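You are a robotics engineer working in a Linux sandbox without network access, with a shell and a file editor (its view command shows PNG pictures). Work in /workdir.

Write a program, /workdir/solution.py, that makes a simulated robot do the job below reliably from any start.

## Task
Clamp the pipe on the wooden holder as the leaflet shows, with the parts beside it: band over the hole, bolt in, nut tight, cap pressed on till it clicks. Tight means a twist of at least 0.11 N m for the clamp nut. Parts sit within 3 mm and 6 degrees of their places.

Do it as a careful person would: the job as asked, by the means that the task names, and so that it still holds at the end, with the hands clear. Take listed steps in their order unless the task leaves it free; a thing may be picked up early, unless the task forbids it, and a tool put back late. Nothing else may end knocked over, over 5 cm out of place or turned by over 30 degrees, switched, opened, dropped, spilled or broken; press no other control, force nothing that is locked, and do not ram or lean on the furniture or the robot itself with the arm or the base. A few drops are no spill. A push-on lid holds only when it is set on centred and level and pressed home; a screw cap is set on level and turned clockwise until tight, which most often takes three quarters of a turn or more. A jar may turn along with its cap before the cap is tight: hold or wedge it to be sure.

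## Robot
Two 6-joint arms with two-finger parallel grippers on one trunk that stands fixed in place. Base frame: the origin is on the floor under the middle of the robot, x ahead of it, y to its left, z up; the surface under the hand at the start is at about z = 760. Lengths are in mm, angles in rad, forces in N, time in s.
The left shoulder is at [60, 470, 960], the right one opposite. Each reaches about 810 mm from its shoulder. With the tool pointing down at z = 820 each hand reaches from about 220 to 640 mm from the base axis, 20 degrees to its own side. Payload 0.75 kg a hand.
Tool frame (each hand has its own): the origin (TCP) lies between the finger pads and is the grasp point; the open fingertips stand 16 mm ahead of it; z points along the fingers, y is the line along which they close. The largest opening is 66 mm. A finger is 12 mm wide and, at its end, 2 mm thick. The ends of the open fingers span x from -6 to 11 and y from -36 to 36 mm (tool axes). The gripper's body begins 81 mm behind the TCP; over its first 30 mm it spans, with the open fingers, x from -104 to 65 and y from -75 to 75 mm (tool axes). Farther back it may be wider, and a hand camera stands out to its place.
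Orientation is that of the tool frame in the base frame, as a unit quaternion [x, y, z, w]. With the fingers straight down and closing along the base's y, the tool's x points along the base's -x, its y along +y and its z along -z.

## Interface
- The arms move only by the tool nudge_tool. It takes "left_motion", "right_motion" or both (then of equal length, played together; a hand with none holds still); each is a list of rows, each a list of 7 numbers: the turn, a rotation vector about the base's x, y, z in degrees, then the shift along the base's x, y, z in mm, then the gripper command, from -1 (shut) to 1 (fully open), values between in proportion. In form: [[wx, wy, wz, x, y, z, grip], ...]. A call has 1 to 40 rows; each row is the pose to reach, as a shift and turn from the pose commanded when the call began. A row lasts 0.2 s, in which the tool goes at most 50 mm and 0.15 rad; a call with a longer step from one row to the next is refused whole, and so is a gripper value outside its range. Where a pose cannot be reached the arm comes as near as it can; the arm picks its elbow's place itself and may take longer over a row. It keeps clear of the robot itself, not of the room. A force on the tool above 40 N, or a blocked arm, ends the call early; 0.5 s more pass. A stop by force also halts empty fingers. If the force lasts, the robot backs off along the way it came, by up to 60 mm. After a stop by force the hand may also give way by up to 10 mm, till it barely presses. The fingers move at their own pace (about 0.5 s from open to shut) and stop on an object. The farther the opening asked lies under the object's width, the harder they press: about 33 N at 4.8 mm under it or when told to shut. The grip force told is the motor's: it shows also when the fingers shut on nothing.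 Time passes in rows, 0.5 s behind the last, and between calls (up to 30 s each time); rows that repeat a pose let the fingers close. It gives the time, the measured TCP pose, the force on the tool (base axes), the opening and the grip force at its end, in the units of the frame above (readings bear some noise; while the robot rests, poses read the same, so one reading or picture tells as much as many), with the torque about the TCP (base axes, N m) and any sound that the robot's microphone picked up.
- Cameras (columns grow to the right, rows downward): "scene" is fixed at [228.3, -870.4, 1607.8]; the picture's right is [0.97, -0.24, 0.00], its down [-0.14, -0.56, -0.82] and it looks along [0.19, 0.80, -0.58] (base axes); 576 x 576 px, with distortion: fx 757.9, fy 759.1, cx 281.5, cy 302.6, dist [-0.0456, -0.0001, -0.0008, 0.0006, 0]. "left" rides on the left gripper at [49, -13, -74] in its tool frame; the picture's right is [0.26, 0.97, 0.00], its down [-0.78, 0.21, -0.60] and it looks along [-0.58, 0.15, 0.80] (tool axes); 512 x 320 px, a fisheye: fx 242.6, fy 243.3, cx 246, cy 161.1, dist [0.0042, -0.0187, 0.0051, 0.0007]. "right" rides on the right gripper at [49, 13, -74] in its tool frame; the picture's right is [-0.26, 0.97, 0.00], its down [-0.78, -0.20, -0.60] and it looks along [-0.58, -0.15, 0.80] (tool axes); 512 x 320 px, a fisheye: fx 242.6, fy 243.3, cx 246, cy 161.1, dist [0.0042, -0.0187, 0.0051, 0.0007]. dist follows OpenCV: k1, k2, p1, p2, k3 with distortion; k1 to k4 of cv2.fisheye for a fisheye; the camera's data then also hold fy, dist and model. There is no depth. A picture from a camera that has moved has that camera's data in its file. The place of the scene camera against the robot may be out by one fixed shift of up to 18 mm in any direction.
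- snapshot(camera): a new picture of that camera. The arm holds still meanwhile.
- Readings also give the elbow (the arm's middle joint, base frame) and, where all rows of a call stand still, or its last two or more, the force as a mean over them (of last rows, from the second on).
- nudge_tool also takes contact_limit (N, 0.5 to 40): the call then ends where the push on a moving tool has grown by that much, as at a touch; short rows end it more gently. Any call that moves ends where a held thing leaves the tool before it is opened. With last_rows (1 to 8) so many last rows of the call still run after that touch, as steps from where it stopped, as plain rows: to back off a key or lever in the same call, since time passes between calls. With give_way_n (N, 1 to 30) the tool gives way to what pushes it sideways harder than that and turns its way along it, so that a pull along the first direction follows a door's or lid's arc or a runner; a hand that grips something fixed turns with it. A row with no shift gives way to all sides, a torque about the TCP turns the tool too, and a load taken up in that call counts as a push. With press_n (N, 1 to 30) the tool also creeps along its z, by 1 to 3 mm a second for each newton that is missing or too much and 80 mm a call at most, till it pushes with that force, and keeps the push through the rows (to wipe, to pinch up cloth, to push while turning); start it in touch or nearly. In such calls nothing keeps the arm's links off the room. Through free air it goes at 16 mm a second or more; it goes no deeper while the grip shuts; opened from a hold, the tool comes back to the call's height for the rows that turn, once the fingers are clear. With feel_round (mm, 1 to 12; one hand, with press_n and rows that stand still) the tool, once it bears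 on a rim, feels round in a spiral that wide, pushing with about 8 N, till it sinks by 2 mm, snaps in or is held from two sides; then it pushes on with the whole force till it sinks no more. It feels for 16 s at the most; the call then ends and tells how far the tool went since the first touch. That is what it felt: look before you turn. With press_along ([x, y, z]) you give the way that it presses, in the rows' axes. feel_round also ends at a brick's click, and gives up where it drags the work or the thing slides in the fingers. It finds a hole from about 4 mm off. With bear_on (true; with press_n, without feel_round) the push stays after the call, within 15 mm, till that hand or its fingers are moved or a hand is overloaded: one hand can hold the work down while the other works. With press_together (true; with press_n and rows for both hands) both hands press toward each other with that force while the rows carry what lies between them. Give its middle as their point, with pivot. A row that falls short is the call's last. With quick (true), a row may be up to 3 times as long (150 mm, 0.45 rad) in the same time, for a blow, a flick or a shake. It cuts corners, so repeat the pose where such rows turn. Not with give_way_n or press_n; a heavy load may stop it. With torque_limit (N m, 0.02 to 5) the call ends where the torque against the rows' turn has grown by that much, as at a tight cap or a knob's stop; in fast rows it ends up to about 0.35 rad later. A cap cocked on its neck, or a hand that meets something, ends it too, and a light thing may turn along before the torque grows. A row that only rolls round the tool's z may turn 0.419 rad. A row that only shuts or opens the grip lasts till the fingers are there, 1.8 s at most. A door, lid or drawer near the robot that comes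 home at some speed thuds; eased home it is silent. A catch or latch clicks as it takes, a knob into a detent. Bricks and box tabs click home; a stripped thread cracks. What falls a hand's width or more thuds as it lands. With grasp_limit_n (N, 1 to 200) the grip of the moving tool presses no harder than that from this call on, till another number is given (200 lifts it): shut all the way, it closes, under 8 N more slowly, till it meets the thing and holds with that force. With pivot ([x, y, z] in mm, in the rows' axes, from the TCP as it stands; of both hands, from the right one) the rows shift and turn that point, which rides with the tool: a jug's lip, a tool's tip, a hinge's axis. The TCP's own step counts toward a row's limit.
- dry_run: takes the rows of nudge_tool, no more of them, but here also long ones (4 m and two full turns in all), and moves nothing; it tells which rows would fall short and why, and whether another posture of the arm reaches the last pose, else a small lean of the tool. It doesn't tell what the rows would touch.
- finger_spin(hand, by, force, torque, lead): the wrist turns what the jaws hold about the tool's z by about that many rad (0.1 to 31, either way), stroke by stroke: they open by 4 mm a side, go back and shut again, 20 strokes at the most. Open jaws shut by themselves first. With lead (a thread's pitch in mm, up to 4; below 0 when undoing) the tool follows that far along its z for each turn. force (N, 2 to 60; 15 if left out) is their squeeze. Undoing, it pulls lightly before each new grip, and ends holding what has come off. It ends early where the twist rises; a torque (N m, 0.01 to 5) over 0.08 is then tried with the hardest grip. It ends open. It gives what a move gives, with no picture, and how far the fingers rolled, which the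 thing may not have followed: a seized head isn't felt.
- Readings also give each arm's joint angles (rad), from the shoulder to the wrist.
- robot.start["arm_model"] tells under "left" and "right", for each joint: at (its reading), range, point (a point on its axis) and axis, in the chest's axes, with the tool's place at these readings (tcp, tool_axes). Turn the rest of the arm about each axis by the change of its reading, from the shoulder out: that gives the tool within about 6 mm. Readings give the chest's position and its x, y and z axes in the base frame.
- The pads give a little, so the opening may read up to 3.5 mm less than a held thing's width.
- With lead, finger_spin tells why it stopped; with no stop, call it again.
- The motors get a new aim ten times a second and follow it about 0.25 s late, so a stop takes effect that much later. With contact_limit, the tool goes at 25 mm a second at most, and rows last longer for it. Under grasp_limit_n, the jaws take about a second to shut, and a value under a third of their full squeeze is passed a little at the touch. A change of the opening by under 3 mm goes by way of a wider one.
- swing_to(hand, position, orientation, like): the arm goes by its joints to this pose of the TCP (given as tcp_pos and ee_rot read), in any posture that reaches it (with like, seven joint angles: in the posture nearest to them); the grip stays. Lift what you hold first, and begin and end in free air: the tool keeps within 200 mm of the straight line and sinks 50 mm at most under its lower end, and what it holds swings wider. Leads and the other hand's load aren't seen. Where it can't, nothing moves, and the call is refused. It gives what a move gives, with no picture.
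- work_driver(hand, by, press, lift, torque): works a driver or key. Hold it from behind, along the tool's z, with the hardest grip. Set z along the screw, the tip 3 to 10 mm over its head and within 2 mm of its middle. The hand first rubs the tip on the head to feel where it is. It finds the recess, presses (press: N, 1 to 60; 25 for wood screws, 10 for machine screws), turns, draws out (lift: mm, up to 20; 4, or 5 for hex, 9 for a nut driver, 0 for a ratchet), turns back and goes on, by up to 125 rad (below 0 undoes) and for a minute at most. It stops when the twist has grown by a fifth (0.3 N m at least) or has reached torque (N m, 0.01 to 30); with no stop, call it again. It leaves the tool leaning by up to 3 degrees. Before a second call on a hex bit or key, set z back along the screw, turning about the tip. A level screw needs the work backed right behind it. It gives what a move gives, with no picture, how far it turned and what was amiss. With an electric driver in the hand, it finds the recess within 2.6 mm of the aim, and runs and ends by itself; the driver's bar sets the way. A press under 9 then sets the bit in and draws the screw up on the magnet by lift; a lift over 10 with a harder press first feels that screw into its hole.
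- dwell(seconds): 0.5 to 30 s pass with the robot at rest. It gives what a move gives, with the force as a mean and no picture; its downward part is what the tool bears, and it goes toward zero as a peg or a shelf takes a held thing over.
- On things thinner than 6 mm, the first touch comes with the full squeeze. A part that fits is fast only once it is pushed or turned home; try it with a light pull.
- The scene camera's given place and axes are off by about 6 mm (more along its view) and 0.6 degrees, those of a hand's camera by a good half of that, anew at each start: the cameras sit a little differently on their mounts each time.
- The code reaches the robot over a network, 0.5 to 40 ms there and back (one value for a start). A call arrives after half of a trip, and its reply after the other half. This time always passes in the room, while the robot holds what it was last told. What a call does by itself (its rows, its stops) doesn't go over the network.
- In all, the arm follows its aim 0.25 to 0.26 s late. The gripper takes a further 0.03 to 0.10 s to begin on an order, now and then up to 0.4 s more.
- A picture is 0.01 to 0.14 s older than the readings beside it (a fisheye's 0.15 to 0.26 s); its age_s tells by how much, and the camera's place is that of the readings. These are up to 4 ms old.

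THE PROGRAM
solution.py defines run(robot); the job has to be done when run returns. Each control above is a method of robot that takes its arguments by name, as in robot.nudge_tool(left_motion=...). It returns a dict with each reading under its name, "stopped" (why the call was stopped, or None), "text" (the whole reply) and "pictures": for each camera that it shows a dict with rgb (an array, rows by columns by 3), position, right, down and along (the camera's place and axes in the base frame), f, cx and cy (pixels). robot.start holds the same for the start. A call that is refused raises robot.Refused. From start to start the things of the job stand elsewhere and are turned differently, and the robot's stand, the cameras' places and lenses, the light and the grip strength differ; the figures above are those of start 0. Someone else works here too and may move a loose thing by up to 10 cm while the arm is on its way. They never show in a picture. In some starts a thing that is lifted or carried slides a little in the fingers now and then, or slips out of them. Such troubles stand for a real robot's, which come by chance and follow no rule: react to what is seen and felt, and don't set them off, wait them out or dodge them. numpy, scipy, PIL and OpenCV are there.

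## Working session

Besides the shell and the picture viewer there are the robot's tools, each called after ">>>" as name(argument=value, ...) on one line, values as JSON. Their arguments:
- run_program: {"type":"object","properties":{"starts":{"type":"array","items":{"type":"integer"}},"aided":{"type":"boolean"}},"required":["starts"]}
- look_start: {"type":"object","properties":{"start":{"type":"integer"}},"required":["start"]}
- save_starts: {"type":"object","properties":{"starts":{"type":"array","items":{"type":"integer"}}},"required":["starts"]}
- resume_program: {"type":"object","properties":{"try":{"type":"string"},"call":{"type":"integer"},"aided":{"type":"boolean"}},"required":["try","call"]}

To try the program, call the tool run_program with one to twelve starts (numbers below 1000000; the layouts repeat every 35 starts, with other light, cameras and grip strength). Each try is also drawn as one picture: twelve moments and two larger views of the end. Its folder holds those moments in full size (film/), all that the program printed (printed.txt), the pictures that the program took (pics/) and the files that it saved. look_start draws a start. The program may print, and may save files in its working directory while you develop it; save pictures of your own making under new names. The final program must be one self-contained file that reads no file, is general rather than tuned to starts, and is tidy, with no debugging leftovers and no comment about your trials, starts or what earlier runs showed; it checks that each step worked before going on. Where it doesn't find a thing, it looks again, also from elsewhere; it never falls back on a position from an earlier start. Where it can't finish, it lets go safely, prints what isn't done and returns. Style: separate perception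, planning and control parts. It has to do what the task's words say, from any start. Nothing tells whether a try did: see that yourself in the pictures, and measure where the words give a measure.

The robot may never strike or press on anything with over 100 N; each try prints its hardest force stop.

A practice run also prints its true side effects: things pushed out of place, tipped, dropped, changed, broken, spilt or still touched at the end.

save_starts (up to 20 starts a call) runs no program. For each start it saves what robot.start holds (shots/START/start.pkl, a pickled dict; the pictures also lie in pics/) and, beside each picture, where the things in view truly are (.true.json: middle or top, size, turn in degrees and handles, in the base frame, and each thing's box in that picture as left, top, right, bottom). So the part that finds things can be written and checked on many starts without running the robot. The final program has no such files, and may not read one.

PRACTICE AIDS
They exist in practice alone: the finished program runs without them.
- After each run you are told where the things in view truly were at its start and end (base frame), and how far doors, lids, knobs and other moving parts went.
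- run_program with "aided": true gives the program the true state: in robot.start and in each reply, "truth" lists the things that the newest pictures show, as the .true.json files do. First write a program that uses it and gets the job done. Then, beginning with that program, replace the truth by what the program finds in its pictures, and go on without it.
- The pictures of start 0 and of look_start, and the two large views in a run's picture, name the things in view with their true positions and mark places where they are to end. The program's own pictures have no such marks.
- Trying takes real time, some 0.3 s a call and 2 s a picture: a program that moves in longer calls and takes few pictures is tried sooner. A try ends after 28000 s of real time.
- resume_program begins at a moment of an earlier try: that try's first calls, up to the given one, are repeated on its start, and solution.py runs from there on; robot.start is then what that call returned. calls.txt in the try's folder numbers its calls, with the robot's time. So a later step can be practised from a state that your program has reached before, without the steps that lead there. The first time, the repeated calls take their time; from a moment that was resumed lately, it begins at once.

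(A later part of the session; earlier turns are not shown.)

```bash
cd /workdir && cat src/h_plan.py src/i_grasp.py
```

```text
# ======================================================================================
# Planning: what is in the way, routes, and places to look from
# ======================================================================================

def balls(radius, *spans):
    """Balls (x, y, z, radius) on a grid; each span is a value or (first, last, count)."""
    grid = np.meshgrid(*(np.linspace(*s) if np.ndim(s) else s for s in spans))
    return np.c_[np.reshape(grid, (3, -1)).T, np.full(grid[0].size, radius)]


BULK = {
    'holder': np.vstack([balls(14, 0, (-66, 150, 16), PIPE_Z),
                         balls(9, (-52, -29, 3), (-20, 20, 4), BLOCK_Z - 9),
                         balls(9, (-54, 27, 6), (-102, 142, 16), 9),
                         balls(11, (-20, 20, 3), (78, 128, 2), 28)]),
    'leaflet': np.vstack([balls(22, x, (-134, 134, 10), z) for x, z in (
        (-52, 8), (-37, 33), (-23, 58), (-8, 83), (6, 108), (21, 134), (38, 168), (-10, 8), (25, 8),
        (58, 8), (50, 60), (45, 115))]),
    'band': np.vstack([balls(16, 0, (-26, 26, 5), 0), balls(8, (-41, -20, 3), (-8, 8, 3), 0)]),
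    'bolt': np.vstack([balls(10, 0, 0, 1), balls(5.5, 0, 0, (12, 25, 3))]),
    'nut': balls(8.3, 0, 0, 1.5),
    'cap': balls(17.5, 0, 0, (4, 12, 2)),
    'socket': balls(10.5, 0, 0, (5, 56, 6)),
}
HAND_BULK = np.vstack([balls(32, 0, (-30, 30, 2), -10), balls(58, (-60, 25, 3), 0, -105),
                       balls(52, 0, (-40, 40, 2), -85), balls(58, 0, 0, -160)])


def hand_boxes(side, gap):
    """The hand as boxes in the tool frame: their middles and half sizes."""
    g, c = gap / 2, -13 if side == 'left' else 13
    spans = [((-32, 32), (-75, 75), (-115, -78)), ((-104, -30), (-32, 32), (-140, -81)),
             ((30, 66), (c - 19, c + 19), (-115, -66)), ((-38, 38), (-38, 38), (-235, -110))]
    for x, (inner, outer), z in (
            ((-4, 10), (0, 6), (7, TIP_Z)), ((-7.5, 12), (0, 11), (-3, 7)), ((-14, 16), (0, 18), (-20, -3)),
            ((-21, 21), (2, 26), (-38, -20)), ((-26, 21), (4, 16), (-54, -38)),
            ((-11, 25), (16, 37), (-54, -38)), ((-28, 26), (5, 44), (-80, -54))):
        spans += [(x, (g + inner, g + outer), z), (x, (-g - outer, -g - inner), z)]
    spans = np.array(spans, float)
    return spans.mean(2), (spans[..., 1] - spans[..., 0]) / 2


def easy_bearing(side, target):
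    """The direction, in degrees, in which an arm looks at a point with least strain."""
    return 0.7 * np.arctan2(*(target - SHOULDERS[side])[1::-1]) / DEG


class Planner:
    """Answers where an arm can go, from the belief."""

    def __init__(self, belief, arms):
        self.belief, self.arms = belief, arms
        self.booked = {side: [] for side in SIDES}   # postures that an arm is about to take

    def obstacles(self, side, ignore=()):
        belief, other = self.belief, other_side(side)
        found = [np.c_[apply(belief.at(name), bulk[:, :3]), bulk[:, 3]]
                 for name, bulk in BULK.items()
                 if name in belief.known and name not in ignore and belief.parents[name] != side]
        for q in [] if 'arm' in ignore else [belief.joints[other], *self.booked[other]]:
            tool, places, _ = chain(other, q)
            limbs = np.vstack([along_line(a, b, 50)[0] for a, b in zip(places[1:3], places[2:4])])
            found += [np.c_[apply(tool, HAND_BULK[:, :3]), HAND_BULK[:, 3]],
                      np.c_[limbs, np.full(len(limbs), 65)]]
        return np.vstack(found)

    def height(self, side, tools, gap):
        """How far the hand is over the table; the fingertips are allowed close to it."""
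        middles, halves = hand_boxes(side, gap)
        up = tools[..., 2, :3]
        heights = tools[..., 2, 3:] + up @ middles.T - np.abs(up) @ halves.T - TABLE_Z
        return np.where(middles[:, 2] < -20, heights, 3.5 * heights + 9).min(-1)

    def room(self, side, tools, gap=None, ignore=()):
        """The least distance of the hand from the table and all things, for each pose."""
        tools, gap = np.reshape(tools, (-1, 4, 4)), self.arms[side].gap if gap is None else gap
        middles, halves = hand_boxes(side, gap)
        least = self.height(side, tools, gap)
        things = self.obstacles(side, ignore)
        for i, tool in enumerate(tools):
            local = (things[:, :3] - tool[:3, 3]) @ tool[:3, :3]
            near = np.abs(local + (20, 0, 105)).max(1) < 190 + things[:, 3]
            if near.any():
                outside = np.maximum(np.abs(local[near, None] - middles) - halves, 0)
                least[i] = min(least[i], (np.sqrt((outside ** 2).sum(2)).min(1) - things[near, 3]).min())
        return least

    def load_room(self, side, tools):
        """The same for what the hand holds."""
        name = self.arms[side].holding
        if not name:
            return np.full(len(tools), np.inf)
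        bulk, things = BULK[name], self.obstacles(side)
        local = apply(self.belief.at(name, side), bulk[:, :3])
        least = []
        for tool in tools:
            points = apply(tool, local)
            apart = np.linalg.norm(points[:, None] - things[:, :3], axis=2) - things[:, 3]
            least.append((np.minimum(apart.min(1), points[:, 2] - TABLE_Z) - bulk[:, 3]).min())
        return np.array(least)

    def _sweep(self, side, a, b):
        way = np.linalg.norm(forward(side, a)[:3, 3] - forward(side, b)[:3, 3])
        n = int(max(way / 28, np.abs(b - a).sum() / 0.14, np.linalg.norm(b[:3] - a[:3]) / 0.06)) + 1
        return list(np.linspace(a, b, n + 1)[1:])

    def route(self, side, goal, margin=22.0):
        """Joint readings that lead to a pose, over the things where the direct way is tight."""
        belief, start = self.belief, self.belief.joints[side]
        end = belief.joints_for(side, goal)
        ends = [belief.at(side), goal]
        best = (-np.inf, None)
        for height, back in ((None, 0), (0, 0), (880, 0), (930, 0), (930, 60), (990, 60), (990, 140)):
            stops = [start, end]
            if height is not None:
                over = [pose((-back, 0, max(35, height - t[2, 3]))) @ t for t in ends]
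                stops[1:1] = np.clip(belief.joints_for(side, over), JOINT_LOW, JOINT_HIGH)
            path = sum((self._sweep(side, a, b) for a, b in zip(stops, stops[1:])), [])
            tools = np.array(ends + [belief.tool_at(side, q) for q in path])
            room = np.minimum(self.room(side, tools), self.load_room(side, tools))
            wanted = np.min([np.full(len(tools), margin)] + [
                room[i] - 2 + 0.2 * np.linalg.norm(tools[:, :3, 3] - tools[i, :3, 3], axis=1)
                for i in (0, 1)], 0)
            tips = (tools @ (0, 0, TIP_Z, 1))[:, :3]
            floor = np.min([np.full(len(tools), TABLE_Z + 85)] + [
                tips[i, 2] - 12 + 0.6 * np.linalg.norm(tips[:, :2] - tips[i, :2], axis=1) for i in (0, 1)], 0)
            spare = min((room - wanted).min(), 0.3 * (tips[:, 2] - floor).min())
            if spare >= 0:
                return path
            best = max(best, (spare, path), key=lambda option: option[0])
        return best[1]

    def view(self, side, target, distance, bearing, dip, stiffness=1.0, over=30.0):
        """A pose from which the camera sees a point, as near the wanted way as can be."""
        belief, rng = self.belief, np.random.default_rng(1)
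        off = rng.standard_normal((500, 4)) * rng.uniform(0.1, 1, (500, 1)) * (45, 20, 18, 0.6)
        off[:, 3] = np.abs(off[:, 3])
        dips = np.clip(dip + off[:, 1], 10, 88)
        rot = Rotation.from_euler('ZYX', np.c_[bearing + off[:, 0], dips, off[:, 2]], True).as_matrix()
        cameras = np.tile(np.eye(4), (len(off), 1, 1))
        cameras[:, :3, :3] = rot @ np.array([Y, Z, X]).T
        cameras[:, :3, 3] = target - rot[..., 0] * distance * (1 + off[:, 3:])
        tools = cameras @ belief.at(side, side + ' camera')
        cost = ((off / (40 / stiffness, 20 / stiffness, 25, 0.25)) ** 2).sum(1)
        q = belief.joints_for(side, tools)
        cost[(joint_room(q) < 0.02) | (np.abs(q[:, 3]) > 1.7) | (tools[:, 2, 3] < TABLE_Z + over)] = np.inf
        other = other_side(side)
        in_way = hand_solids(self.arms[other].gap)
        for i in np.argsort(cost)[:np.isfinite(cost).sum()]:
            spot, eye = apply(belief.at(None, other), [target, cameras[i, :3, 3]])
            if self.room(side, tools[i])[0] > 25 \
                    and not any(solid.hides(spot[None], eye, 0)[0] for solid in in_way):
                return tools[i]
        return None

# ======================================================================================
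# Planning: how each part is held, and which arm does the work
# ======================================================================================

BOLT_X = SLOT_END - 5.2            # the bolt's axis when it is home in the slots
BOLT_Z = BLOCK_Z + 1               # where its head stands on the block
NUT_SEAT = PIPE_Z + LUG_TOP
CAP_DEPTH = 18.6                   # how far the cap goes over the pipe
DETOUR = 3.0                       # what setting a part down on the way is held to cost


class Grasp:
    """The tool's pose in a part's frame, given by the point of the pads that meets a spot."""

    def __init__(self, spot, rot, pad, width, cost, works=True):
        self.at, self.cost, self.works = pose(spot - rot @ pad, rot), cost, works
        self.width, self.opening = width, width + 14


def band_grasps():
    for end, lean, roll, flip in itertools.product((-1, 1), (0, 12, 24, 34), (-11, -3, 6), (-1, 1)):
        rot = turn(-Y * roll * DEG) @ turn(-X * end * lean * DEG) @ turn(Z * flip * np.pi / 2) @ DOWN
        yield Grasp(Y * end * 23, rot, (1.5, 0, 10.5), 31.5,
                    ((lean - 20) / 25) ** 2 + ((roll + 8) / 16) ** 2 + 0.5 * (flip != end))
    for lean in (20, 32, 42):
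        yield Grasp(X * -23, turn(-Y * lean * DEG) @ DOWN, (2, 0, 11), 29.2, 6, works=False)


def bolt_grasps():
    for yaw, lean in itertools.product((0, 22, 45, 68), (0, 7, 14, 21)):
        rot = turn(Z * yaw * DEG) @ turn(-Y * lean * DEG) @ DOWN
        yield Grasp(Z * (22 + lean / 12), rot, (2.5, 0, TIP_Z), 8.7, (lean / 9) ** 2 + 0.3 * (yaw > 0))
    for lean in (50, 60):
        yield Grasp(Z * 18, turn(-Y * lean * DEG) @ DOWN, (2.5, 0, TIP_Z - 3), 8.7, 5, works=False)


def nut_grasps():
    for lean in (0, 4, 8, 12, 22, 32):
        yield Grasp(Z * 5, turn(-Y * lean * DEG) @ DOWN, (0.3 + lean / 12, 0, TIP_Z - 3.2), 14.0,
                    (lean / 5) ** 2 if lean < 20 else 4, works=lean < 20)
    for askew, lean in itertools.product((-20, 20), (0, 12)):
        yield Grasp(Z * 5, turn(Z * askew * DEG) @ turn(-Y * lean * DEG) @ DOWN,
                    (1.5 + lean / 12, 0, TIP_Z - 3.2), 15.0, 5, works=False)


def cap_grasps():
    for lean in (-140, -105, -90, -70, -50, -40, -30, -22, 0, 22, 30, 38, 50, 70, 90, 105):
        yield Grasp(Z * (17 if abs(lean) < 60 else 15), turn(Y * lean * DEG) @ DOWN, (1.5, 0, 8), 33.0,
                    min(((abs(lean) - 25) / 20) ** 2, 2.5), works=abs(lean) < 120)


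def turns(count):
    return np.array([spin(Z, 2 * np.pi * k / count) for k in range(count)])


GRASPS = {'band': list(band_grasps()), 'bolt': list(bolt_grasps()), 'nut': list(nut_grasps()),
          'cap': list(cap_grasps())}
ALIKE = {'band': turns(1), 'bolt': turns(4), 'nut': turns(6), 'cap': turns(24)}
ALIKE_AT_WORK = dict(ALIKE, nut=turns(24))
NOSE = 13   # by how many degrees a mouth is tipped down to be hooked over the pipe's end
MOUTHS = {'band': pose(38 * Y), 'cap': spin(X, -np.pi / 2)}   # each with its y out of the part


def on_pipe(name, depth, rise=0.0, nose=0.0):
    """A part with its mouth so far over the pipe's end, raised, and tipped down."""
    return pose((0, PIPE_END + depth, PIPE_Z + rise)) @ spin(X, -nose * DEG) @ inverse(MOUTHS[name])


WORK = {   # where each part goes on the holder, from the start of its way to its place
    'band': [on_pipe('band', -12, 2, NOSE), pose((0, -60, PIPE_Z)), ON_PIPE],
    'bolt': [pose(p) for p in ((-64, -40, 45), (-45, -40, 41), (-40, 28, 42), (BOLT_X, 0, BOLT_Z))],
    'nut': [pose((BOLT_X, 0, z)) for z in (BOLT_Z + BOLT_H + 8, NUT_SEAT)],
    'cap': [on_pipe('cap', -12, 2, NOSE), on_pipe('cap', CAP_DEPTH)],
}


class Chooser:
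    """Chooses arms, grasps, and places on the table where a part can be taken anew."""

    def __init__(self, belief, planner):
        self.belief, self.planner = belief, planner
        self.bare = None   # tells how far places are from anything but bare table

    def strain(self, side, tools):
        """How awkward poses are for an arm: stretched, twisted, or out of reach."""
        q = solve(side, tools)
        cost = (np.maximum(0, 1.0 - q[..., 2]) / 0.3) ** 2 + (q[..., 3] / 1.2) ** 2 \
            + ((q[..., 5] - 0.5 * q[..., 0]) / 2.2) ** 2 + (np.maximum(0, 0.5 - q[..., 4]) / 0.2) ** 2
        beyond = np.maximum(0, -joint_room(q))
        return np.where(beyond > 0.08, np.inf, cost + 150 * beyond)

    def best_turn(self, side, name, grasp, places, alike, ignore):
        """The (cost, turn) of the part that suits the arm best at all of these places."""
        tools = np.asarray(places)[None] @ alike[:, None] @ grasp.at
        costs = self.strain(side, tools).max(1)
        costs[self.planner.height(side, tools, grasp.opening).min(1) < 1.5] = np.inf
        best = (np.inf, None)
        for i in np.argsort(costs):
            if costs[i] >= best[0]:
                break
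            room = self.planner.room(side, tools[i], grasp.opening, (name, 'arm', *ignore)).min()
            if room > -2.5:
                crowding = (max(0, 14 - room) / 7) ** 2 + 3 * max(0, 2 - room)
                best = min(best, (costs[i] + crowding, alike[i]), key=lambda b: b[0])
        return best

    def at_work(self, side, name, grasp):
        if not grasp.works:
            return np.inf, None
        ignore = ('band', 'bolt', 'holder') if name in ('bolt', 'nut') else ()
        return self.best_turn(side, name, grasp, self.belief.at('holder') @ WORK[name],
                              ALIKE_AT_WORK[name], ignore)

    def at_rest(self, side, name, grasp, at):
        return self.best_turn(side, name, grasp, [at, pose(30 * Z) @ at], ALIKE[name], ())

    def free_spots(self, name):
        """Places on bare table with room all round, and what their crowding costs."""
        holder = self.belief.at('holder')[:3, 3]
        spots = holder + [(x, y, 0) for x in range(-180, 121, 30) for y in range(-360, 151, 30)]
        things = self.planner.obstacles('left', (name, 'arm'))
        things = things[things[:, 2] < TABLE_Z + 70]
        size = np.linalg.norm(BULK[name][:, :2], axis=1).max() + 8
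        room = (np.linalg.norm(spots[:, None, :2] - things[:, :2], axis=2) - things[:, 3]).min(1) - size
        free = (room > 20) & (self.bare(spots[:, :2]) > size)
        return spots[free, :2], (np.maximum(0, 60 - room[free]) / 25) ** 2

    def rough_costs(self, side, name, grasp, spots):
        """The strain of a hold for each resting pose on each spot, whatever may be near."""
        tools = np.array(resting_poses(name, 0, 0))[:, None] @ ALIKE[name] @ grasp.at
        costs = np.full((len(tools), len(spots)), np.inf)
        for way, alike in np.argwhere(self.planner.height(side, tools, grasp.opening) > 1.5):
            placed = np.tile(tools[way, alike], (len(spots), 1, 1))
            placed[:, :2, 3] += spots
            costs[way] = np.minimum(costs[way], self.strain(side, placed))
        return costs.T.ravel()

    def as_held(self, side, name, width):
        at = self.belief.at(side, name)
        return Grasp(at[:3, 3], at[:3, :3], np.zeros(3), width, 0)

    def free_place(self, side, name, width):
        """A pose on bare table at which a hand can set down the part that it holds, or None."""
        grasp, (spots, crowding) = self.as_held(side, name, width), self.free_spots(name)
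        poses = [at for spot in spots for at in resting_poses(name, *spot)]
        if not poses:
            return None
        unusual = [4 * (way > 0) for way, (_, count) in enumerate(RESTS[name]) for _ in range(count)]
        costs = self.rough_costs(side, name, grasp, spots) + np.add.outer(crowding, unusual).ravel()
        for i in np.argsort(costs)[:40]:
            cost, alike = self.at_rest(side, name, grasp, poses[i])
            if np.isfinite(cost):
                return poses[i] @ alike
        return None

    def plan(self, name, direct=False):
        """(side, grasp, turn, stop); stop is a pose to set the part down at first, or None."""
        holds = [(side, name, grasp) for side in SIDES for grasp in GRASPS[name]]
        takes = [self.at_rest(*hold, self.belief.at(name)) for hold in holds]
        own = np.array([hold[2].cost for hold in holds])
        first = np.array([cost for cost, _ in takes]) + 0.3 * own
        last = np.array([self.at_work(*hold)[0] for hold in holds]) + 0.7 * own
        best, stop = (first + last).argmin(), None
        total = first[best] + last[best]
        if not direct and not total < first.min() + last.min() + DETOUR:
            total, best, stop = self.detour(holds, first, last, own)
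        if np.isfinite(total):
            return holds[best][0], holds[best][2], takes[best][1], stop

    def detour(self, holds, first, last, own):
        """The cheapest chain of holds with up to two stops; its links are checked as needed."""
        name = holds[0][1]
        spots, crowding = self.free_spots(name)
        poses = [at for spot in spots for at in resting_poses(name, *spot)]
        if not poses:
            return (first + last).min(), (first + last).argmin(), None
        costs = np.array([self.rough_costs(*hold, spots) for hold in holds])
        extra, checked = DETOUR + np.repeat(crowding, len(poses) // len(spots)), {}
        for _ in range(200):
            to_go, chains = last, [[] for _ in holds]
            for _ in range(2):
                taking = costs + (to_go + 0.3 * own)[:, None]
                taker = taking.argmin(0)
                laying = 0.6 * costs + taking.min(0) + extra
                chains = [[(hold, at), (taker[at], at)] + chains[taker[at]]
                          if laying[hold, at] < to_go[hold] else chains[hold]
                          for hold, at in enumerate(laying.argmin(1))]
                to_go = np.minimum(to_go, laying.min(1))
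            best = (first + to_go).argmin()
            unchecked = [link for link in chains[best] if link not in checked]
            if not unchecked:
                links = chains[best][:1]
                return first[best] + to_go[best], best, next((poses[k[1]] @ checked[k] for k in links), None)
            for hold, at in unchecked:
                costs[hold, at], checked[hold, at] = self.at_rest(*holds[hold], poses[at])
        return (first + last).min(), (first + last).argmin(), None
```

```bash
cd /workdir && cat src/b_fit.py src/c_models.py
```

```text
# ======================================================================================
# Perception: solids, pictures, and the fit of a solid's edges to a picture
# ======================================================================================

PLAIN, PALE, DARK = 0, 1, 2   # an edge's inner side: anything, greyer than wood, darker


def along_line(a, b, step):
    n = max(1, int(round(np.linalg.norm(b - a) / step)))
    return a + np.outer((np.arange(n) + 0.5) / n, b - a), np.tile(unit(b - a), (n, 1))


class Hull:
    """A convex solid round some points, which only hides other things."""

    weight = 0

    def __init__(self, points):
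        planes = np.unique(ConvexHull(points).equations.round(4), axis=0)
        self.normals, self.offsets = planes[:, :3], -planes[:, 3]

    def hides(self, points, eye, margin):
        start = points @ self.normals.T - self.offsets - margin
        rate = (eye - points) @ self.normals.T
        at = -start / np.where(np.abs(rate) < 1e-9, 1e-9, rate)
        enter = np.where(rate < 0, at, 0).max(1)
        leave = np.where(rate >= 0, at, 1).min(1)
        return np.maximum(enter, 0) < np.minimum(leave, 1)


class Prism(Hull):
    """A convex outline in x, y drawn out from z0 to z1, and set at a pose."""

    def __init__(self, outline, z0, z1, at=None, kind=PLAIN, step=4.0, weight=1.0, skip=()):
        self.at = np.eye(4) if at is None else at
        self.kind, self.weight = kind, weight
        outline = np.asarray(outline, float)
        n = len(outline)
        low, high = (apply(self.at, np.c_[outline, np.full(n, z)]) for z in (z0, z1))
        up = self.at[:3, 2]
        sides = unit(np.cross(np.roll(low, -1, 0) - low, up))
        self.normals = np.vstack([sides, -up, up])
        self.offsets = np.einsum('ij,ij->i', self.normals, np.vstack([low, low[0], high[0]]))
        self.lines = []
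        for i in range(n):
            j = (i + 1) % n
            for a, b, faces in ((low[i], low[j], (i, n)), (high[i], high[j], (i, n + 1)),
                                (low[j], high[j], (i, j))):
                if not set(faces) & set(skip):
                    self.lines.append((along_line(a, b, step), faces))

    def edges(self, eye):
        facing = self.normals @ eye > self.offsets
        for (points, tangents), (f, g) in self.lines:
            if facing[f] or facing[g]:
                outward = np.tile(unit(self.normals[f] + self.normals[g]), (len(points), 1))
                outline = facing[f] != facing[g]
                yield points, tangents, outward, self.kind if outline else PLAIN, \
                    self.weight * (1.0 if outline else 0.6)


def box(x, y, z, **style):
    return Prism([(x[0], y[0]), (x[1], y[0]), (x[1], y[1]), (x[0], y[1])], *z, **style)


class Cylinder:
    """A round solid along the z of a pose; rims tells which of its two ends show as edges."""

    def __init__(self, radius, z0, z1, at=None, kind=PLAIN, step=4.0, weight=1.0,
                 rims=(True, True), sides=True):
        self.at = np.eye(4) if at is None else at
        self.radius, self.ends, self.rims, self.sides = radius, (z0, z1), rims, sides
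        self.kind, self.step, self.weight = kind, step, weight

    def edges(self, eye):
        rot, r = self.at[:3, :3], self.radius
        e = apply(inverse(self.at), eye)
        towards, far = np.arctan2(e[1], e[0]), np.hypot(e[0], e[1])
        half = np.arccos(min(1.0, r / far))
        if self.sides and far > r:
            for a in (towards - half, towards + half):
                out = np.array([np.cos(a), np.sin(a), 0])
                points, tangents = along_line(r * out + self.ends[0] * Z,
                                              r * out + self.ends[1] * Z, self.step)
                yield apply(self.at, points), tangents @ rot.T, \
                    np.tile(rot @ out, (len(points), 1)), self.kind, self.weight
        a = np.linspace(0, 2 * np.pi, max(12, int(2 * np.pi * r / self.step)), endpoint=False)
        out = np.c_[np.cos(a), np.sin(a), 0 * a]
        near = np.abs(wrap(a - towards)) < half
        for z, sign, shown in zip(self.ends, (-1, 1), self.rims):
            facing = sign * (e[2] - z) > 0
            groups = ((~near, True), (near, False)) if facing else ((near, True),)
            for chosen, outline in groups if shown else ():
                o = out[chosen]
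                yield apply(self.at, r * o + z * Z), np.cross(Z, o) @ rot.T, \
                    unit(o + sign * Z) @ rot.T, self.kind if outline else PLAIN, \
                    self.weight * (1.0 if outline else 0.6)

    def hides(self, points, eye, margin):
        back = inverse(self.at)
        p = apply(back, points)
        d = apply(back, eye) - p
        a = (d[:, :2] ** 2).sum(1) + 1e-9
        b = (p[:, :2] * d[:, :2]).sum(1)
        root = b * b - a * ((p[:, :2] ** 2).sum(1) - (self.radius + margin) ** 2)
        s = np.sqrt(np.maximum(root, 0))
        dz = np.where(np.abs(d[:, 2]) < 1e-9, 1e-9, d[:, 2])
        t0, t1 = (self.ends[0] - margin - p[:, 2]) / dz, (self.ends[1] + margin - p[:, 2]) / dz
        enter = np.maximum.reduce([(-b - s) / a, np.minimum(t0, t1), 0 * a])
        leave = np.minimum.reduce([(-b + s) / a, np.maximum(t0, t1), 1 + 0 * a])
        return (root > 0) & (enter < leave)


class Stroke:
    """Edges that hide nothing: lines through corners, with the inner side on their left."""

    def __init__(self, corners, normal, kind=PLAIN, step=2.0, weight=1.0):
        corners, self.normal = np.asarray(corners, float), np.asarray(normal, float)
        parts = [along_line(a, b, step) for a, b in zip(corners, corners[1:])]
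        self.points, self.tangents = (np.vstack(p) for p in zip(*parts))
        self.kind, self.weight = kind, weight

    def edges(self, eye):
        yield self.points, self.tangents, np.cross(self.tangents, self.normal), \
            self.kind, self.weight

    def hides(self, points, eye, margin):
        return np.zeros(len(points), bool)


class Edges:
    """The edge points of some solids that an eye sees; others are (pose, solids) in the way."""

    def __init__(self, solids, eye, others=()):
        found = [e for s in solids if s.weight for e in s.edges(eye) if len(e[0])]
        self.points, self.tangents, self.outward = (
            np.vstack([e[i] for e in found]) for i in range(3))
        self.kinds, self.weights = (
            np.concatenate([np.full(len(e[0]), e[i]) for e in found]) for i in (3, 4))
        hidden = np.zeros(len(self.points), bool)
        for solid in solids:
            hidden |= solid.hides(self.points, eye, -0.25)
        for at, things in others:
            back = inverse(at)
            points, other_eye = apply(back, self.points), apply(back, eye)
            for solid in things:
                hidden |= solid.hides(points, other_eye, -0.8)
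        self.keep(~hidden)

    def keep(self, chosen):
        for name in ('points', 'tangents', 'outward', 'kinds', 'weights'):
            setattr(self, name, getattr(self, name)[chosen])


class Picture:
    """A camera's picture with its lens, its colour features and the pixels that can be used."""

    DIRECTIONS = 16

    def __init__(self, data):
        self.rgb = np.asarray(data['rgb'])
        self.focal = np.array([data['f'], data.get('fy', data['f'])])
        self.centre = np.array([data['cx'], data['cy']])
        self.dist = np.asarray(data.get('dist', np.zeros(5)), float)
        self.fisheye = data.get('model') == 'fisheye'
        axes = np.array([data['right'], data['down'], data['along']], float).T
        self.told = pose(data['position'], Rotation.from_matrix(axes).as_matrix())
        smooth = cv2.GaussianBlur(self.rgb.astype(np.float32), (0, 0), 0.6)
        r, g, b = cv2.split(smooth)
        self.light = np.sqrt((r + g + b) / 765 + 0.01)
        self.grey = (b - (r + g) / 2) / (b + (r + g) / 2 + 30)
        self.features = cv2.merge([self.light, 1.3 * self.grey, (r - g) / (r + g + 30)])
        rows, cols = np.indices(r.shape)
        self.usable = np.ones(r.shape, np.uint8)
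        if self.fisheye:
            self.usable[np.hypot(cols - self.centre[0], rows - self.centre[1]) > 256] = 0
        self.usable[[0, 1, -2, -1]] = 0
        self.usable[:, [0, 1, -2, -1]] = 0
        self._maps = {}

    def project(self, p):
        k = self.dist
        if self.fisheye:
            r = np.hypot(p[..., 0], p[..., 1]) + 1e-9
            t = np.arctan2(r, p[..., 2])
            s = t * t
            scale = t * (1 + s * (k[0] + s * (k[1] + s * (k[2] + s * k[3])))) / r
        else:
            depth = np.maximum(p[..., 2], 1e-3)
            s = np.minimum((p[..., 0] ** 2 + p[..., 1] ** 2) / depth ** 2, 1.0)
            scale = (1 + s * (k[0] + s * k[1])) / depth
        return self.centre + self.focal * p[..., :2] * scale[..., None]

    def rays(self, pixels):
        m = (np.asarray(pixels, float) - self.centre) / self.focal
        d = np.linalg.norm(m, axis=-1, keepdims=True) + 1e-12
        t, k = d, self.dist
        for _ in range(6):
            s = t * t
            t = d / (1 + s * (k[0] + s * (k[1] + self.fisheye * s * (k[2] + s * k[3]))))
        angle = t if self.fisheye else np.arctan(t)
        return np.concatenate([np.sin(angle) * m / d, np.cos(angle)], -1)

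    def index(self, pixels):
        h, w = self.usable.shape
        return np.clip(pixels[..., 1] + 0.5, 0, h - 1).astype(np.int32), \
            np.clip(pixels[..., 0] + 0.5, 0, w - 1).astype(np.int32)

    def shows(self, pixels):
        return self.usable[self.index(pixels)] > 0

    def sample(self, image, pixels):
        grid = np.atleast_3d(pixels.astype(np.float32).T).T if pixels.ndim < 3 else \
            pixels.astype(np.float32)
        found = cv2.remap(image, grid.reshape(-1, pixels.shape[-2], 2), None, cv2.INTER_LINEAR,
                          borderMode=cv2.BORDER_REPLICATE)
        return found.reshape(pixels.shape[:-1] + image.shape[2:])

    def edge_maps(self, kind, reach):
        """How much each pixel looks like an edge of this kind, for each outward direction."""
        if (kind, reach) in self._maps:
            return self._maps[kind, reach]
        maps = np.empty((self.DIRECTIONS,) + self.usable.shape, np.uint8)
        if reach:
            square = np.ones((2 * reach + 1,) * 2, np.uint8)
            for i, m in enumerate(self.edge_maps(kind, 0)):
                maps[i] = cv2.blur(cv2.dilate(m, square), (reach // 2 * 2 + 3,) * 2)
        else:
            gx, gy = ([cv2.Sobel(f, -1, *d, scale=0.25) for f in cv2.split(self.features)]
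                      for d in ((1, 0), (0, 1)))
            xx, xy, yy = (sum(p * q for p, q in zip(u, v)) for u, v in ((gx, gx), (gx, gy), (gy, gy)))
            half = self.DIRECTIONS // 2
            ways = [(float(np.cos(a)), float(np.sin(a))) for a in np.arange(half) * np.pi / half]
            sizes = [cv2.sqrt(np.abs(c * c * xx + 2 * c * s * xy + s * s * yy)) for c, s in ways]
            for i, (c, s) in enumerate(ways):
                light, grey = c * gx[0] + s * gy[0], c * gx[1] + s * gy[1]
                across = 0.9 * sizes[(i + half // 2) % half]
                for j, sign in ((i, 1), (i + half, -1)):
                    g = np.maximum(contrast(sizes[i], sign * light, sign * grey, kind) - across, 0)
                    maps[j] = cv2.divide(g, g + 0.06, scale=255, dtype=cv2.CV_8U) * self.usable
        self._maps[kind, reach] = maps
        return maps


def contrast(size, lighter, greyer, kind):
    """How well a change of the features from inside to outside suits an edge's kind."""
    if kind == PALE:
        return np.maximum(0.6 * size - 0.9 * greyer, 0)
    if kind == DARK:
        return size * (lighter > 0)
    return size


class Fit:
    """Where a thing stands in a camera's frame, and how well the picture bears that out."""

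    def __init__(self, at, info, pull, support, count):
        self.at, self.info, self.pull = at, info, pull
        self.support, self.count = support, count
        self.merit = (support - 0.2) * count ** 0.5


def linearise(picture, edges, at):
    """Pixels, outward pixel normals, and how the pixels move with the thing's own motion."""
    rot = at[:3, :3]
    p = apply(at, edges.points)
    pixels = picture.project(p)
    by_shift = np.stack([(picture.project(p + 0.05 * axis) - pixels) / 0.05 for axis in rot.T], -1)
    by_turn = np.cross(edges.points[:, None], by_shift)
    tangent = np.einsum('nij,nj->ni', by_shift, edges.tangents)
    normals = unit(tangent[:, ::-1] * (1, -1))
    outward = np.einsum('nij,nj,ni->n', by_shift, edges.outward, normals)
    return pixels, normals * np.where(outward < 0, -1, 1)[:, None], \
        np.concatenate([by_shift, by_turn], -1)


def edge_scores(picture, edges, pixels, normals, reach):
    """The mean edge response for each of many placings of the same edge points."""
    bins = np.round(np.arctan2(normals[..., 1], normals[..., 0]) / (2 * np.pi)
                    * picture.DIRECTIONS).astype(int) % picture.DIRECTIONS
    rows, cols = picture.index(pixels)
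    flat = rows * picture.usable.shape[1] + cols
    response = np.zeros(flat.shape, np.float32)
    for kind in np.unique(edges.kinds):
        i = edges.kinds == kind
        response[:, i] = picture.edge_maps(kind, reach).take(
            flat[:, i] + bins[i] * picture.usable.size)
    response[picture.usable.take(flat) == 0] = 50 + 6 * reach
    return response @ edges.weights / edges.weights.sum() / 255


def search(picture, solids, at, cov, others=(), tries=2500, keep=3):
    """The few (score, pose) within the given uncertainty that best suit the picture's edges."""
    edges = Edges(solids, inverse(at)[:3, 3], others)
    if len(edges.points) < 4:
        return [(0.0, at)]
    rng = np.random.default_rng(0)
    edges.keep(rng.permutation(len(edges.points))[:160])
    pixels, normals, motion = linearise(picture, edges, at)
    root = np.linalg.cholesky(cov + 1e-12 * np.eye(6))
    motion = (motion @ root).reshape(-1, 6)
    size = np.sqrt((motion ** 2).sum() / len(pixels))
    guesses = 1.2 * rng.standard_normal((tries, 6))
    guesses[0] = 0
    _, gains, axes = np.linalg.svd(motion / np.sqrt(len(pixels)), full_matrices=False)
    for reach in [r for r in (6, 3) if r < size / 2] + [1, 1]:
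        moved = np.float32(pixels + (guesses @ motion.T).reshape(len(guesses), -1, 2))
        scores = edge_scores(picture, edges, moved, normals, reach) - 0.004 * (guesses ** 2).sum(1)
        order = np.argsort(-scores)[:40]
        best = guesses[order]
        width = np.minimum(0.5, 0.6 * reach / gains)
        guesses = np.vstack([best, np.repeat(best, 30, 0)
                             + (rng.standard_normal((1200, 6)) * width) @ axes])
    chosen = []
    for score, guess in zip(scores[order], best):
        if all(np.linalg.norm(gains * (axes @ (guess - c))) > 2.5 for _, c in chosen):
            chosen.append((score, guess))
    return [(score, at @ twist_pose(root @ c)) for score, c in chosen[:keep]]


def edge_candidates(picture, edges, pixels, normals, reach):
    """Offsets along each normal at which the picture has an edge, and their strengths."""
    steps = np.arange(-reach - 1, reach + 1.01, 0.5)
    line = pixels[:, None] + steps[:, None] * normals[:, None]
    side = (normals[:, ::-1] * (1, -1))[:, None]
    profile = sum(picture.sample(picture.features, line + s * side) for s in (-1, 0, 1)) / 3
    change = profile[:, 3:] - profile[:, :-3]
    strength = np.zeros(change.shape[:2])
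    for kind in np.unique(edges.kinds):
        c = change[edges.kinds == kind]
        strength[edges.kinds == kind] = contrast(np.linalg.norm(c, axis=-1), c[..., 0], c[..., 1], kind)
    before, here, after = strength[:, :-2], strength[:, 1:-1], strength[:, 2:]
    peak = (here >= before) & (here > after) & (here > 0.012)
    offsets = steps[2:-3] + 0.25 + 0.25 * (after - before) / np.maximum(
        2 * here - before - after, 1e-6) * peak
    return offsets, peak * here / (here + 0.05)


def refine(picture, solids, at, prior, cov, others=()):
    """Robust least squares of the edge offsets, starting from at and held by the prior."""
    weight_of_prior = np.linalg.inv(cov + 1e-12 * np.eye(6))
    fit = Fit(prior, np.zeros((6, 6)), np.zeros(6), 0.0, 0)
    for widths in ((2.5, 2.0, 1.5), (1.2, 1.0, 0.8), (0.7, 0.7, 0.7)):
        edges = Edges(solids, inverse(at)[:3, 3], others)
        edges.keep(picture.shows(picture.project(apply(at, edges.points))))
        if len(edges.points) < 6:
            return fit
        pixels, normals, motion = linearise(picture, edges, at)
        rate = np.einsum('ni,nij->nj', normals, motion)
        offsets, strength = edge_candidates(picture, edges, pixels, normals, 5)
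        away = twist_of(inverse(prior) @ at)
        step, each = np.zeros(6), np.arange(len(pixels))
        for width in widths:
            miss = offsets - (rate @ step)[:, None]
            belief = strength / (1 + (miss / (1.6 * width)) ** 2) ** 2
            best = belief.argmax(1)
            weights = belief[each, best] * edges.weights / 0.8
            info = rate.T @ (rate * weights[:, None])
            pull = rate.T @ (weights * offsets[each, best])
            step = np.linalg.solve(info + weight_of_prior, pull - weight_of_prior @ away)
        at = at @ twist_pose(step)
        support = belief[each, best] @ edges.weights / edges.weights.sum()
        fit = Fit(at, info, pull - info @ step, support, len(pixels))
    return fit


def locate(picture, solids, prior, cov, others=(), **how):
    """The best fit of the solids near a prior pose; cov is in the thing's own frame."""
    weight_of_prior = np.linalg.inv(cov + 1e-12 * np.eye(6))

    def merit(fit):
        away = twist_of(inverse(prior) @ fit.at)
        return fit.merit - 0.03 * away @ weight_of_prior @ away

    return max((refine(picture, solids, at, prior, cov, others)
                for _, at in search(picture, solids, prior, cov, others, **how)), key=merit)



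def best_fits(picture, solids, guesses, cov, others=(), keep=2):
    """Fits from the most promising of many guessed poses, best first; others as the camera has them."""
    def around(at):
        return [(inverse(at) @ place, things) for place, things in others]

    found = sorted((search(picture, solids, at, cov, around(at), 1500, 1)[0] for at in guesses),
                   key=lambda f: -f[0])
    fits = [locate(picture, solids, at, cov / 16 + spread(0.5, 0.5), around(at), tries=500, keep=1)
            for _, at in found[:keep]]
    return sorted(fits, key=lambda fit: -fit.merit)

# ======================================================================================
# Perception: the shapes of the fingers and of the things of the job
# ======================================================================================

TIP_Z, TIP_X = 16.3, 3.5   # the fingertips' end and their middle, in the tool frame


def finger_edges(gap):
    """The outline of both fingers as the hand's camera sees it, in the tool frame."""
    strokes = []
    for s in (-1, 1):
        def at(x, out, z):
            return x, s * (gap / 2 + out), z
        strokes += [Stroke([at(7.2, 0, TIP_Z), at(-0.2, 0, TIP_Z)], s * -Z, DARK, 1.0),
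                    Stroke([at(-1.16, 0, TIP_Z), at(-24.5, 6.3, -50)], s * -X, DARK, 2.5),
                    Stroke([at(8.16, 2.75, TIP_Z), at(15.65, 17.84, -20)], s * X, DARK, 2.0)]
    return strokes


def finger_pieces(gap):
    """The corners of the convex pieces of both fingers, in the tool frame."""
    blade = [(8.2, 0, TIP_Z), (8.2, 2.8, TIP_Z), (-1.2, 0, TIP_Z), (-1.2, 2.8, TIP_Z),
             (-28, 7.2, -60), (20, 6, -40), (19.8, 26.2, -40), (-10, 30, -60)]
    knuckle = [(12 + 13 * np.cos(a), out, -52 + 13 * np.sin(a))
               for a in np.arange(8) * np.pi / 4 for out in (6, 36)]
    root = [(x, out, z) for x, z in ((-27, -58), (18, -58), (18, -80), (-27, -80))
            for out in (7, 45)]
    return [np.add(corners, (0, gap / 2, 0)) * (1, side, 1)
            for side in (-1, 1) for corners in (blade, knuckle, root)]


def hand_solids(gap):
    """A hand as it stands in the other camera's way."""
    body = [((-32, 66), (-34, 34), (-115, -66)), ((-32, 32), (-75, 75), (-115, -78)),
            ((-104, 38), (-38, 38), (-235, -81))]
    return [Hull(corners) for corners in finger_pieces(gap)] + [box(*b, weight=0) for b in body]


def mask_fingers(picture, mount, gap):
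    """Marks the pixels that the fingers cover as unusable."""
    covered = np.zeros_like(picture.usable)
    for corners in finger_pieces(gap):
        points = np.vstack([(s * corners[:, None] + (1 - s) * corners).reshape(-1, 3)
                            for s in (0.25, 0.5)])
        pixels = picture.project(apply(inverse(mount), points))
        cv2.fillConvexPoly(covered, cv2.convexHull(np.round(pixels).astype(np.int32)), 1)
    disc = cv2.getStructuringElement(cv2.MORPH_ELLIPSE, (7, 7))
    picture.usable[cv2.dilate(covered, disc) > 0] = 0


# The holder's frame lies on the table under the hole: y runs along the pipe toward its fixed
# end, x away from the robot. The band's frame is the same, but lies on the pipe's axis.
TABLE_Z = 760.0
PIPE_Z, PIPE_END, PIPE_R, BLOCK_Z = 50.0, -79.2, 13.35, 37.0
ALONG_Y = spin(X, -np.pi / 2)
ON_PIPE = pose((0, 0, PIPE_Z))


def circle(x, y, z, radius, n=8):
    a = np.linspace(0, 2 * np.pi, n + 1)
    return np.c_[x + radius * np.cos(a), y + radius * np.sin(a), z + 0 * a]


def mark_on_pipe(radius, n):
    points = circle(0, 0, 0, radius, n)
    points[:, 2] = PIPE_Z + np.sqrt(13.75 ** 2 - points[:, 0] ** 2)
    return points


HOLDER = [
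    Cylinder(13.6, PIPE_END, 70, ON_PIPE @ ALONG_Y, PALE, rims=(True, False)),
    Cylinder(13.6, 88, 120, ON_PIPE @ ALONG_Y, PALE, rims=(False, False)),
    Cylinder(13.6, 70, 150, ON_PIPE @ ALONG_Y, weight=0),
    box((-59.9, -20.8), (-28.1, 28.1), (17.5, BLOCK_Z), kind=PALE, step=3),
    box((-62.1, 35.4), (-110.3, 150), (0, 17.5), step=7, weight=0.7),
    box((-28, 28), (70.2, 86.8), (17.5, 36.4), weight=0.7),
    box((-28, 28), (120.2, 136.8), (17.5, 36.4), weight=0.7),
    Stroke(mark_on_pipe(6.65, 16), Z, PLAIN, 3),
    Stroke(mark_on_pipe(1.75, 8), Z, DARK, 2),
    *(Stroke(circle(x, y, 18.2, 3.4), Z, PALE, 3) for x in (-53.2, 26.9) for y in (-101.4, 142)),
]


LUG_TIP, LUG_HALF, LUG_TOP, SLOT_END = -47.3, 14.6, 7.0, -27.8
BAND_Z, DROOP = 49.3, -5.4   # how the loose band hangs: its height, and its lugs' fall in degrees


def forked_lug(z0, z1, weight):
    style = dict(kind=PALE, step=2.5, weight=weight)
    prong = [(LUG_TIP, -LUG_HALF), (SLOT_END, -LUG_HALF), (SLOT_END, -5.2), (-43.2, -5.2),
             (LUG_TIP, -7.0)]
    return [Prism(prong, z0, z1, skip=(1,), **style),
            Prism([(x, -y) for x, y in prong[::-1]], z0, z1, skip=(2,), **style),
            box((SLOT_END, -14.5), (-LUG_HALF, LUG_HALF), (z0, z1), skip=(1, 3), **style),
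            box((SLOT_END, -27), (-5.2, 5.2), (z0, z1), skip=(0, 1, 2), **style)]


BAND = [Cylinder(15.4, -38, 38, ALONG_Y, PALE, 3), *forked_lug(4.9, LUG_TOP, 1.0),
        *forked_lug(-LUG_TOP, -4.9, 0.7)]


def hexagon(across):
    a = np.arange(6) * np.pi / 3
    return across / np.sqrt(3) * np.c_[np.cos(a), np.sin(a)]


# The small parts stand on the origins of their frames.
CAP_R, CAP_H, NUT_H, BOLT_H = 16.5, 27.0, 8.3, 30.0
CAP = [Cylinder(CAP_R, 0, CAP_H - 2.3, None, PALE, 3), Stroke(circle(0, 0, 0, 13.5, 24), Z, DARK, 3)]
NUT = [Prism(hexagon(14.3), 0, NUT_H, None, PALE, 2), Stroke(circle(0, 0, NUT_H, 4.8, 16), Z, DARK)]
BOLT = [Cylinder(10, 2.5, 5, None, PALE, 2.5, sides=False),
        box((-4.8, 4.8), (-4.8, 4.8), (5, 10), weight=0),
        Cylinder(4.7, 10, BOLT_H, None, PALE, 2, rims=(False, True))]
SOCKET = [Cylinder(9.5, 0, 63, None, PLAIN, 4, 0.6, rims=(True, False)),
          Stroke(circle(0, 0, 64, 9.3, 20), Z, PALE, 2.5)]

PAGE = pose((-72, 0, 2)) @ spin(Y, 30 * DEG) @ pose(rot=np.array([-Y, Z, -X]).T)
LEAFLET = [Stroke(apply(PAGE, [(x, y, 0) for x, y in corners]), PAGE[:3, 2], kind, 12, weight)
           for corners, kind, weight in (
               ([(-151, 0), (151, 0), (151, 212), (-151, 212), (-151, 0)], PALE, 1.0),
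               ([(-140, 88), (140, 88)], PLAIN, 0.5))]
LEAFLET.append(Hull([(x, y, z) for x, z in ((-70, 0), (76, 0), (35, 184)) for y in (-150, 150)]))

SHAPES = {'holder': HOLDER, 'leaflet': LEAFLET, 'band': BAND, 'bolt': BOLT, 'nut': NUT, 'cap': CAP,
          'socket': SOCKET}
LOOSE = ('band', 'cap', 'socket', 'bolt', 'nut')

# The ways in which each part rests on the table, the usual one first, each with the number of
# directions that it takes to try them all.
RESTS = {
    'band': [(pose((0, 0, 15.3)) @ spin(Y, -11 * DEG), 12)],
    'bolt': [(np.eye(4), 1), (pose((-12, 0, 10.6)) @ spin(Y, 101.4 * DEG), 12)],
    'nut': [(np.eye(4), 1)],
    'cap': [(np.eye(4), 1), (pose((-CAP_H / 2, 0, CAP_R)) @ spin(Y, np.pi / 2), 12),
            (pose(CAP_H * Z) @ spin(Y, np.pi), 1)],
    'socket': [(np.eye(4), 1)],
}


def resting_poses(name, x, y, ways=slice(None)):
    return [pose((x, y, TABLE_Z)) @ spin(Z, 2 * np.pi * k / count) @ rest
            for rest, count in RESTS[name][ways] for k in range(count)]


def sliding(at, shift, degrees):
    """The covariance of a thing that rests on a level surface, in its own axes."""
    return carried(pose(rot=at[:3, :3].T), spread((shift, shift, 0.2), np.array([0.25, 0.25, degrees])))
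```

```bash
cd /workdir; ls; ls runs | tail -30
```

```text
__pycache__
build.py
dev.py
holder_true.json
hooks.py
leaflet_true.json
lib0.py
mont.py
pics
py
runs
shots
show.py
solution.py
src
start0
tl.sh
tmp
vis0.py
x1.py
x2.py
x3.py
x4.py
x5.py
x6.py
x7.py
x8.py
014_start5
014_start6
015_start15
015_start19
015_start31
015_start33
015_start5
015_start6
016_start32
016_start33
016_start34
016_start6
016_start9
017_start32
017_start33
017_start6
018_start0
018_start33
019_start12
019_start14
019_start18
019_start2
019_start25
019_start27
019_start3
019_start4
019_start5
019_start6
019_start7
019_start8
```

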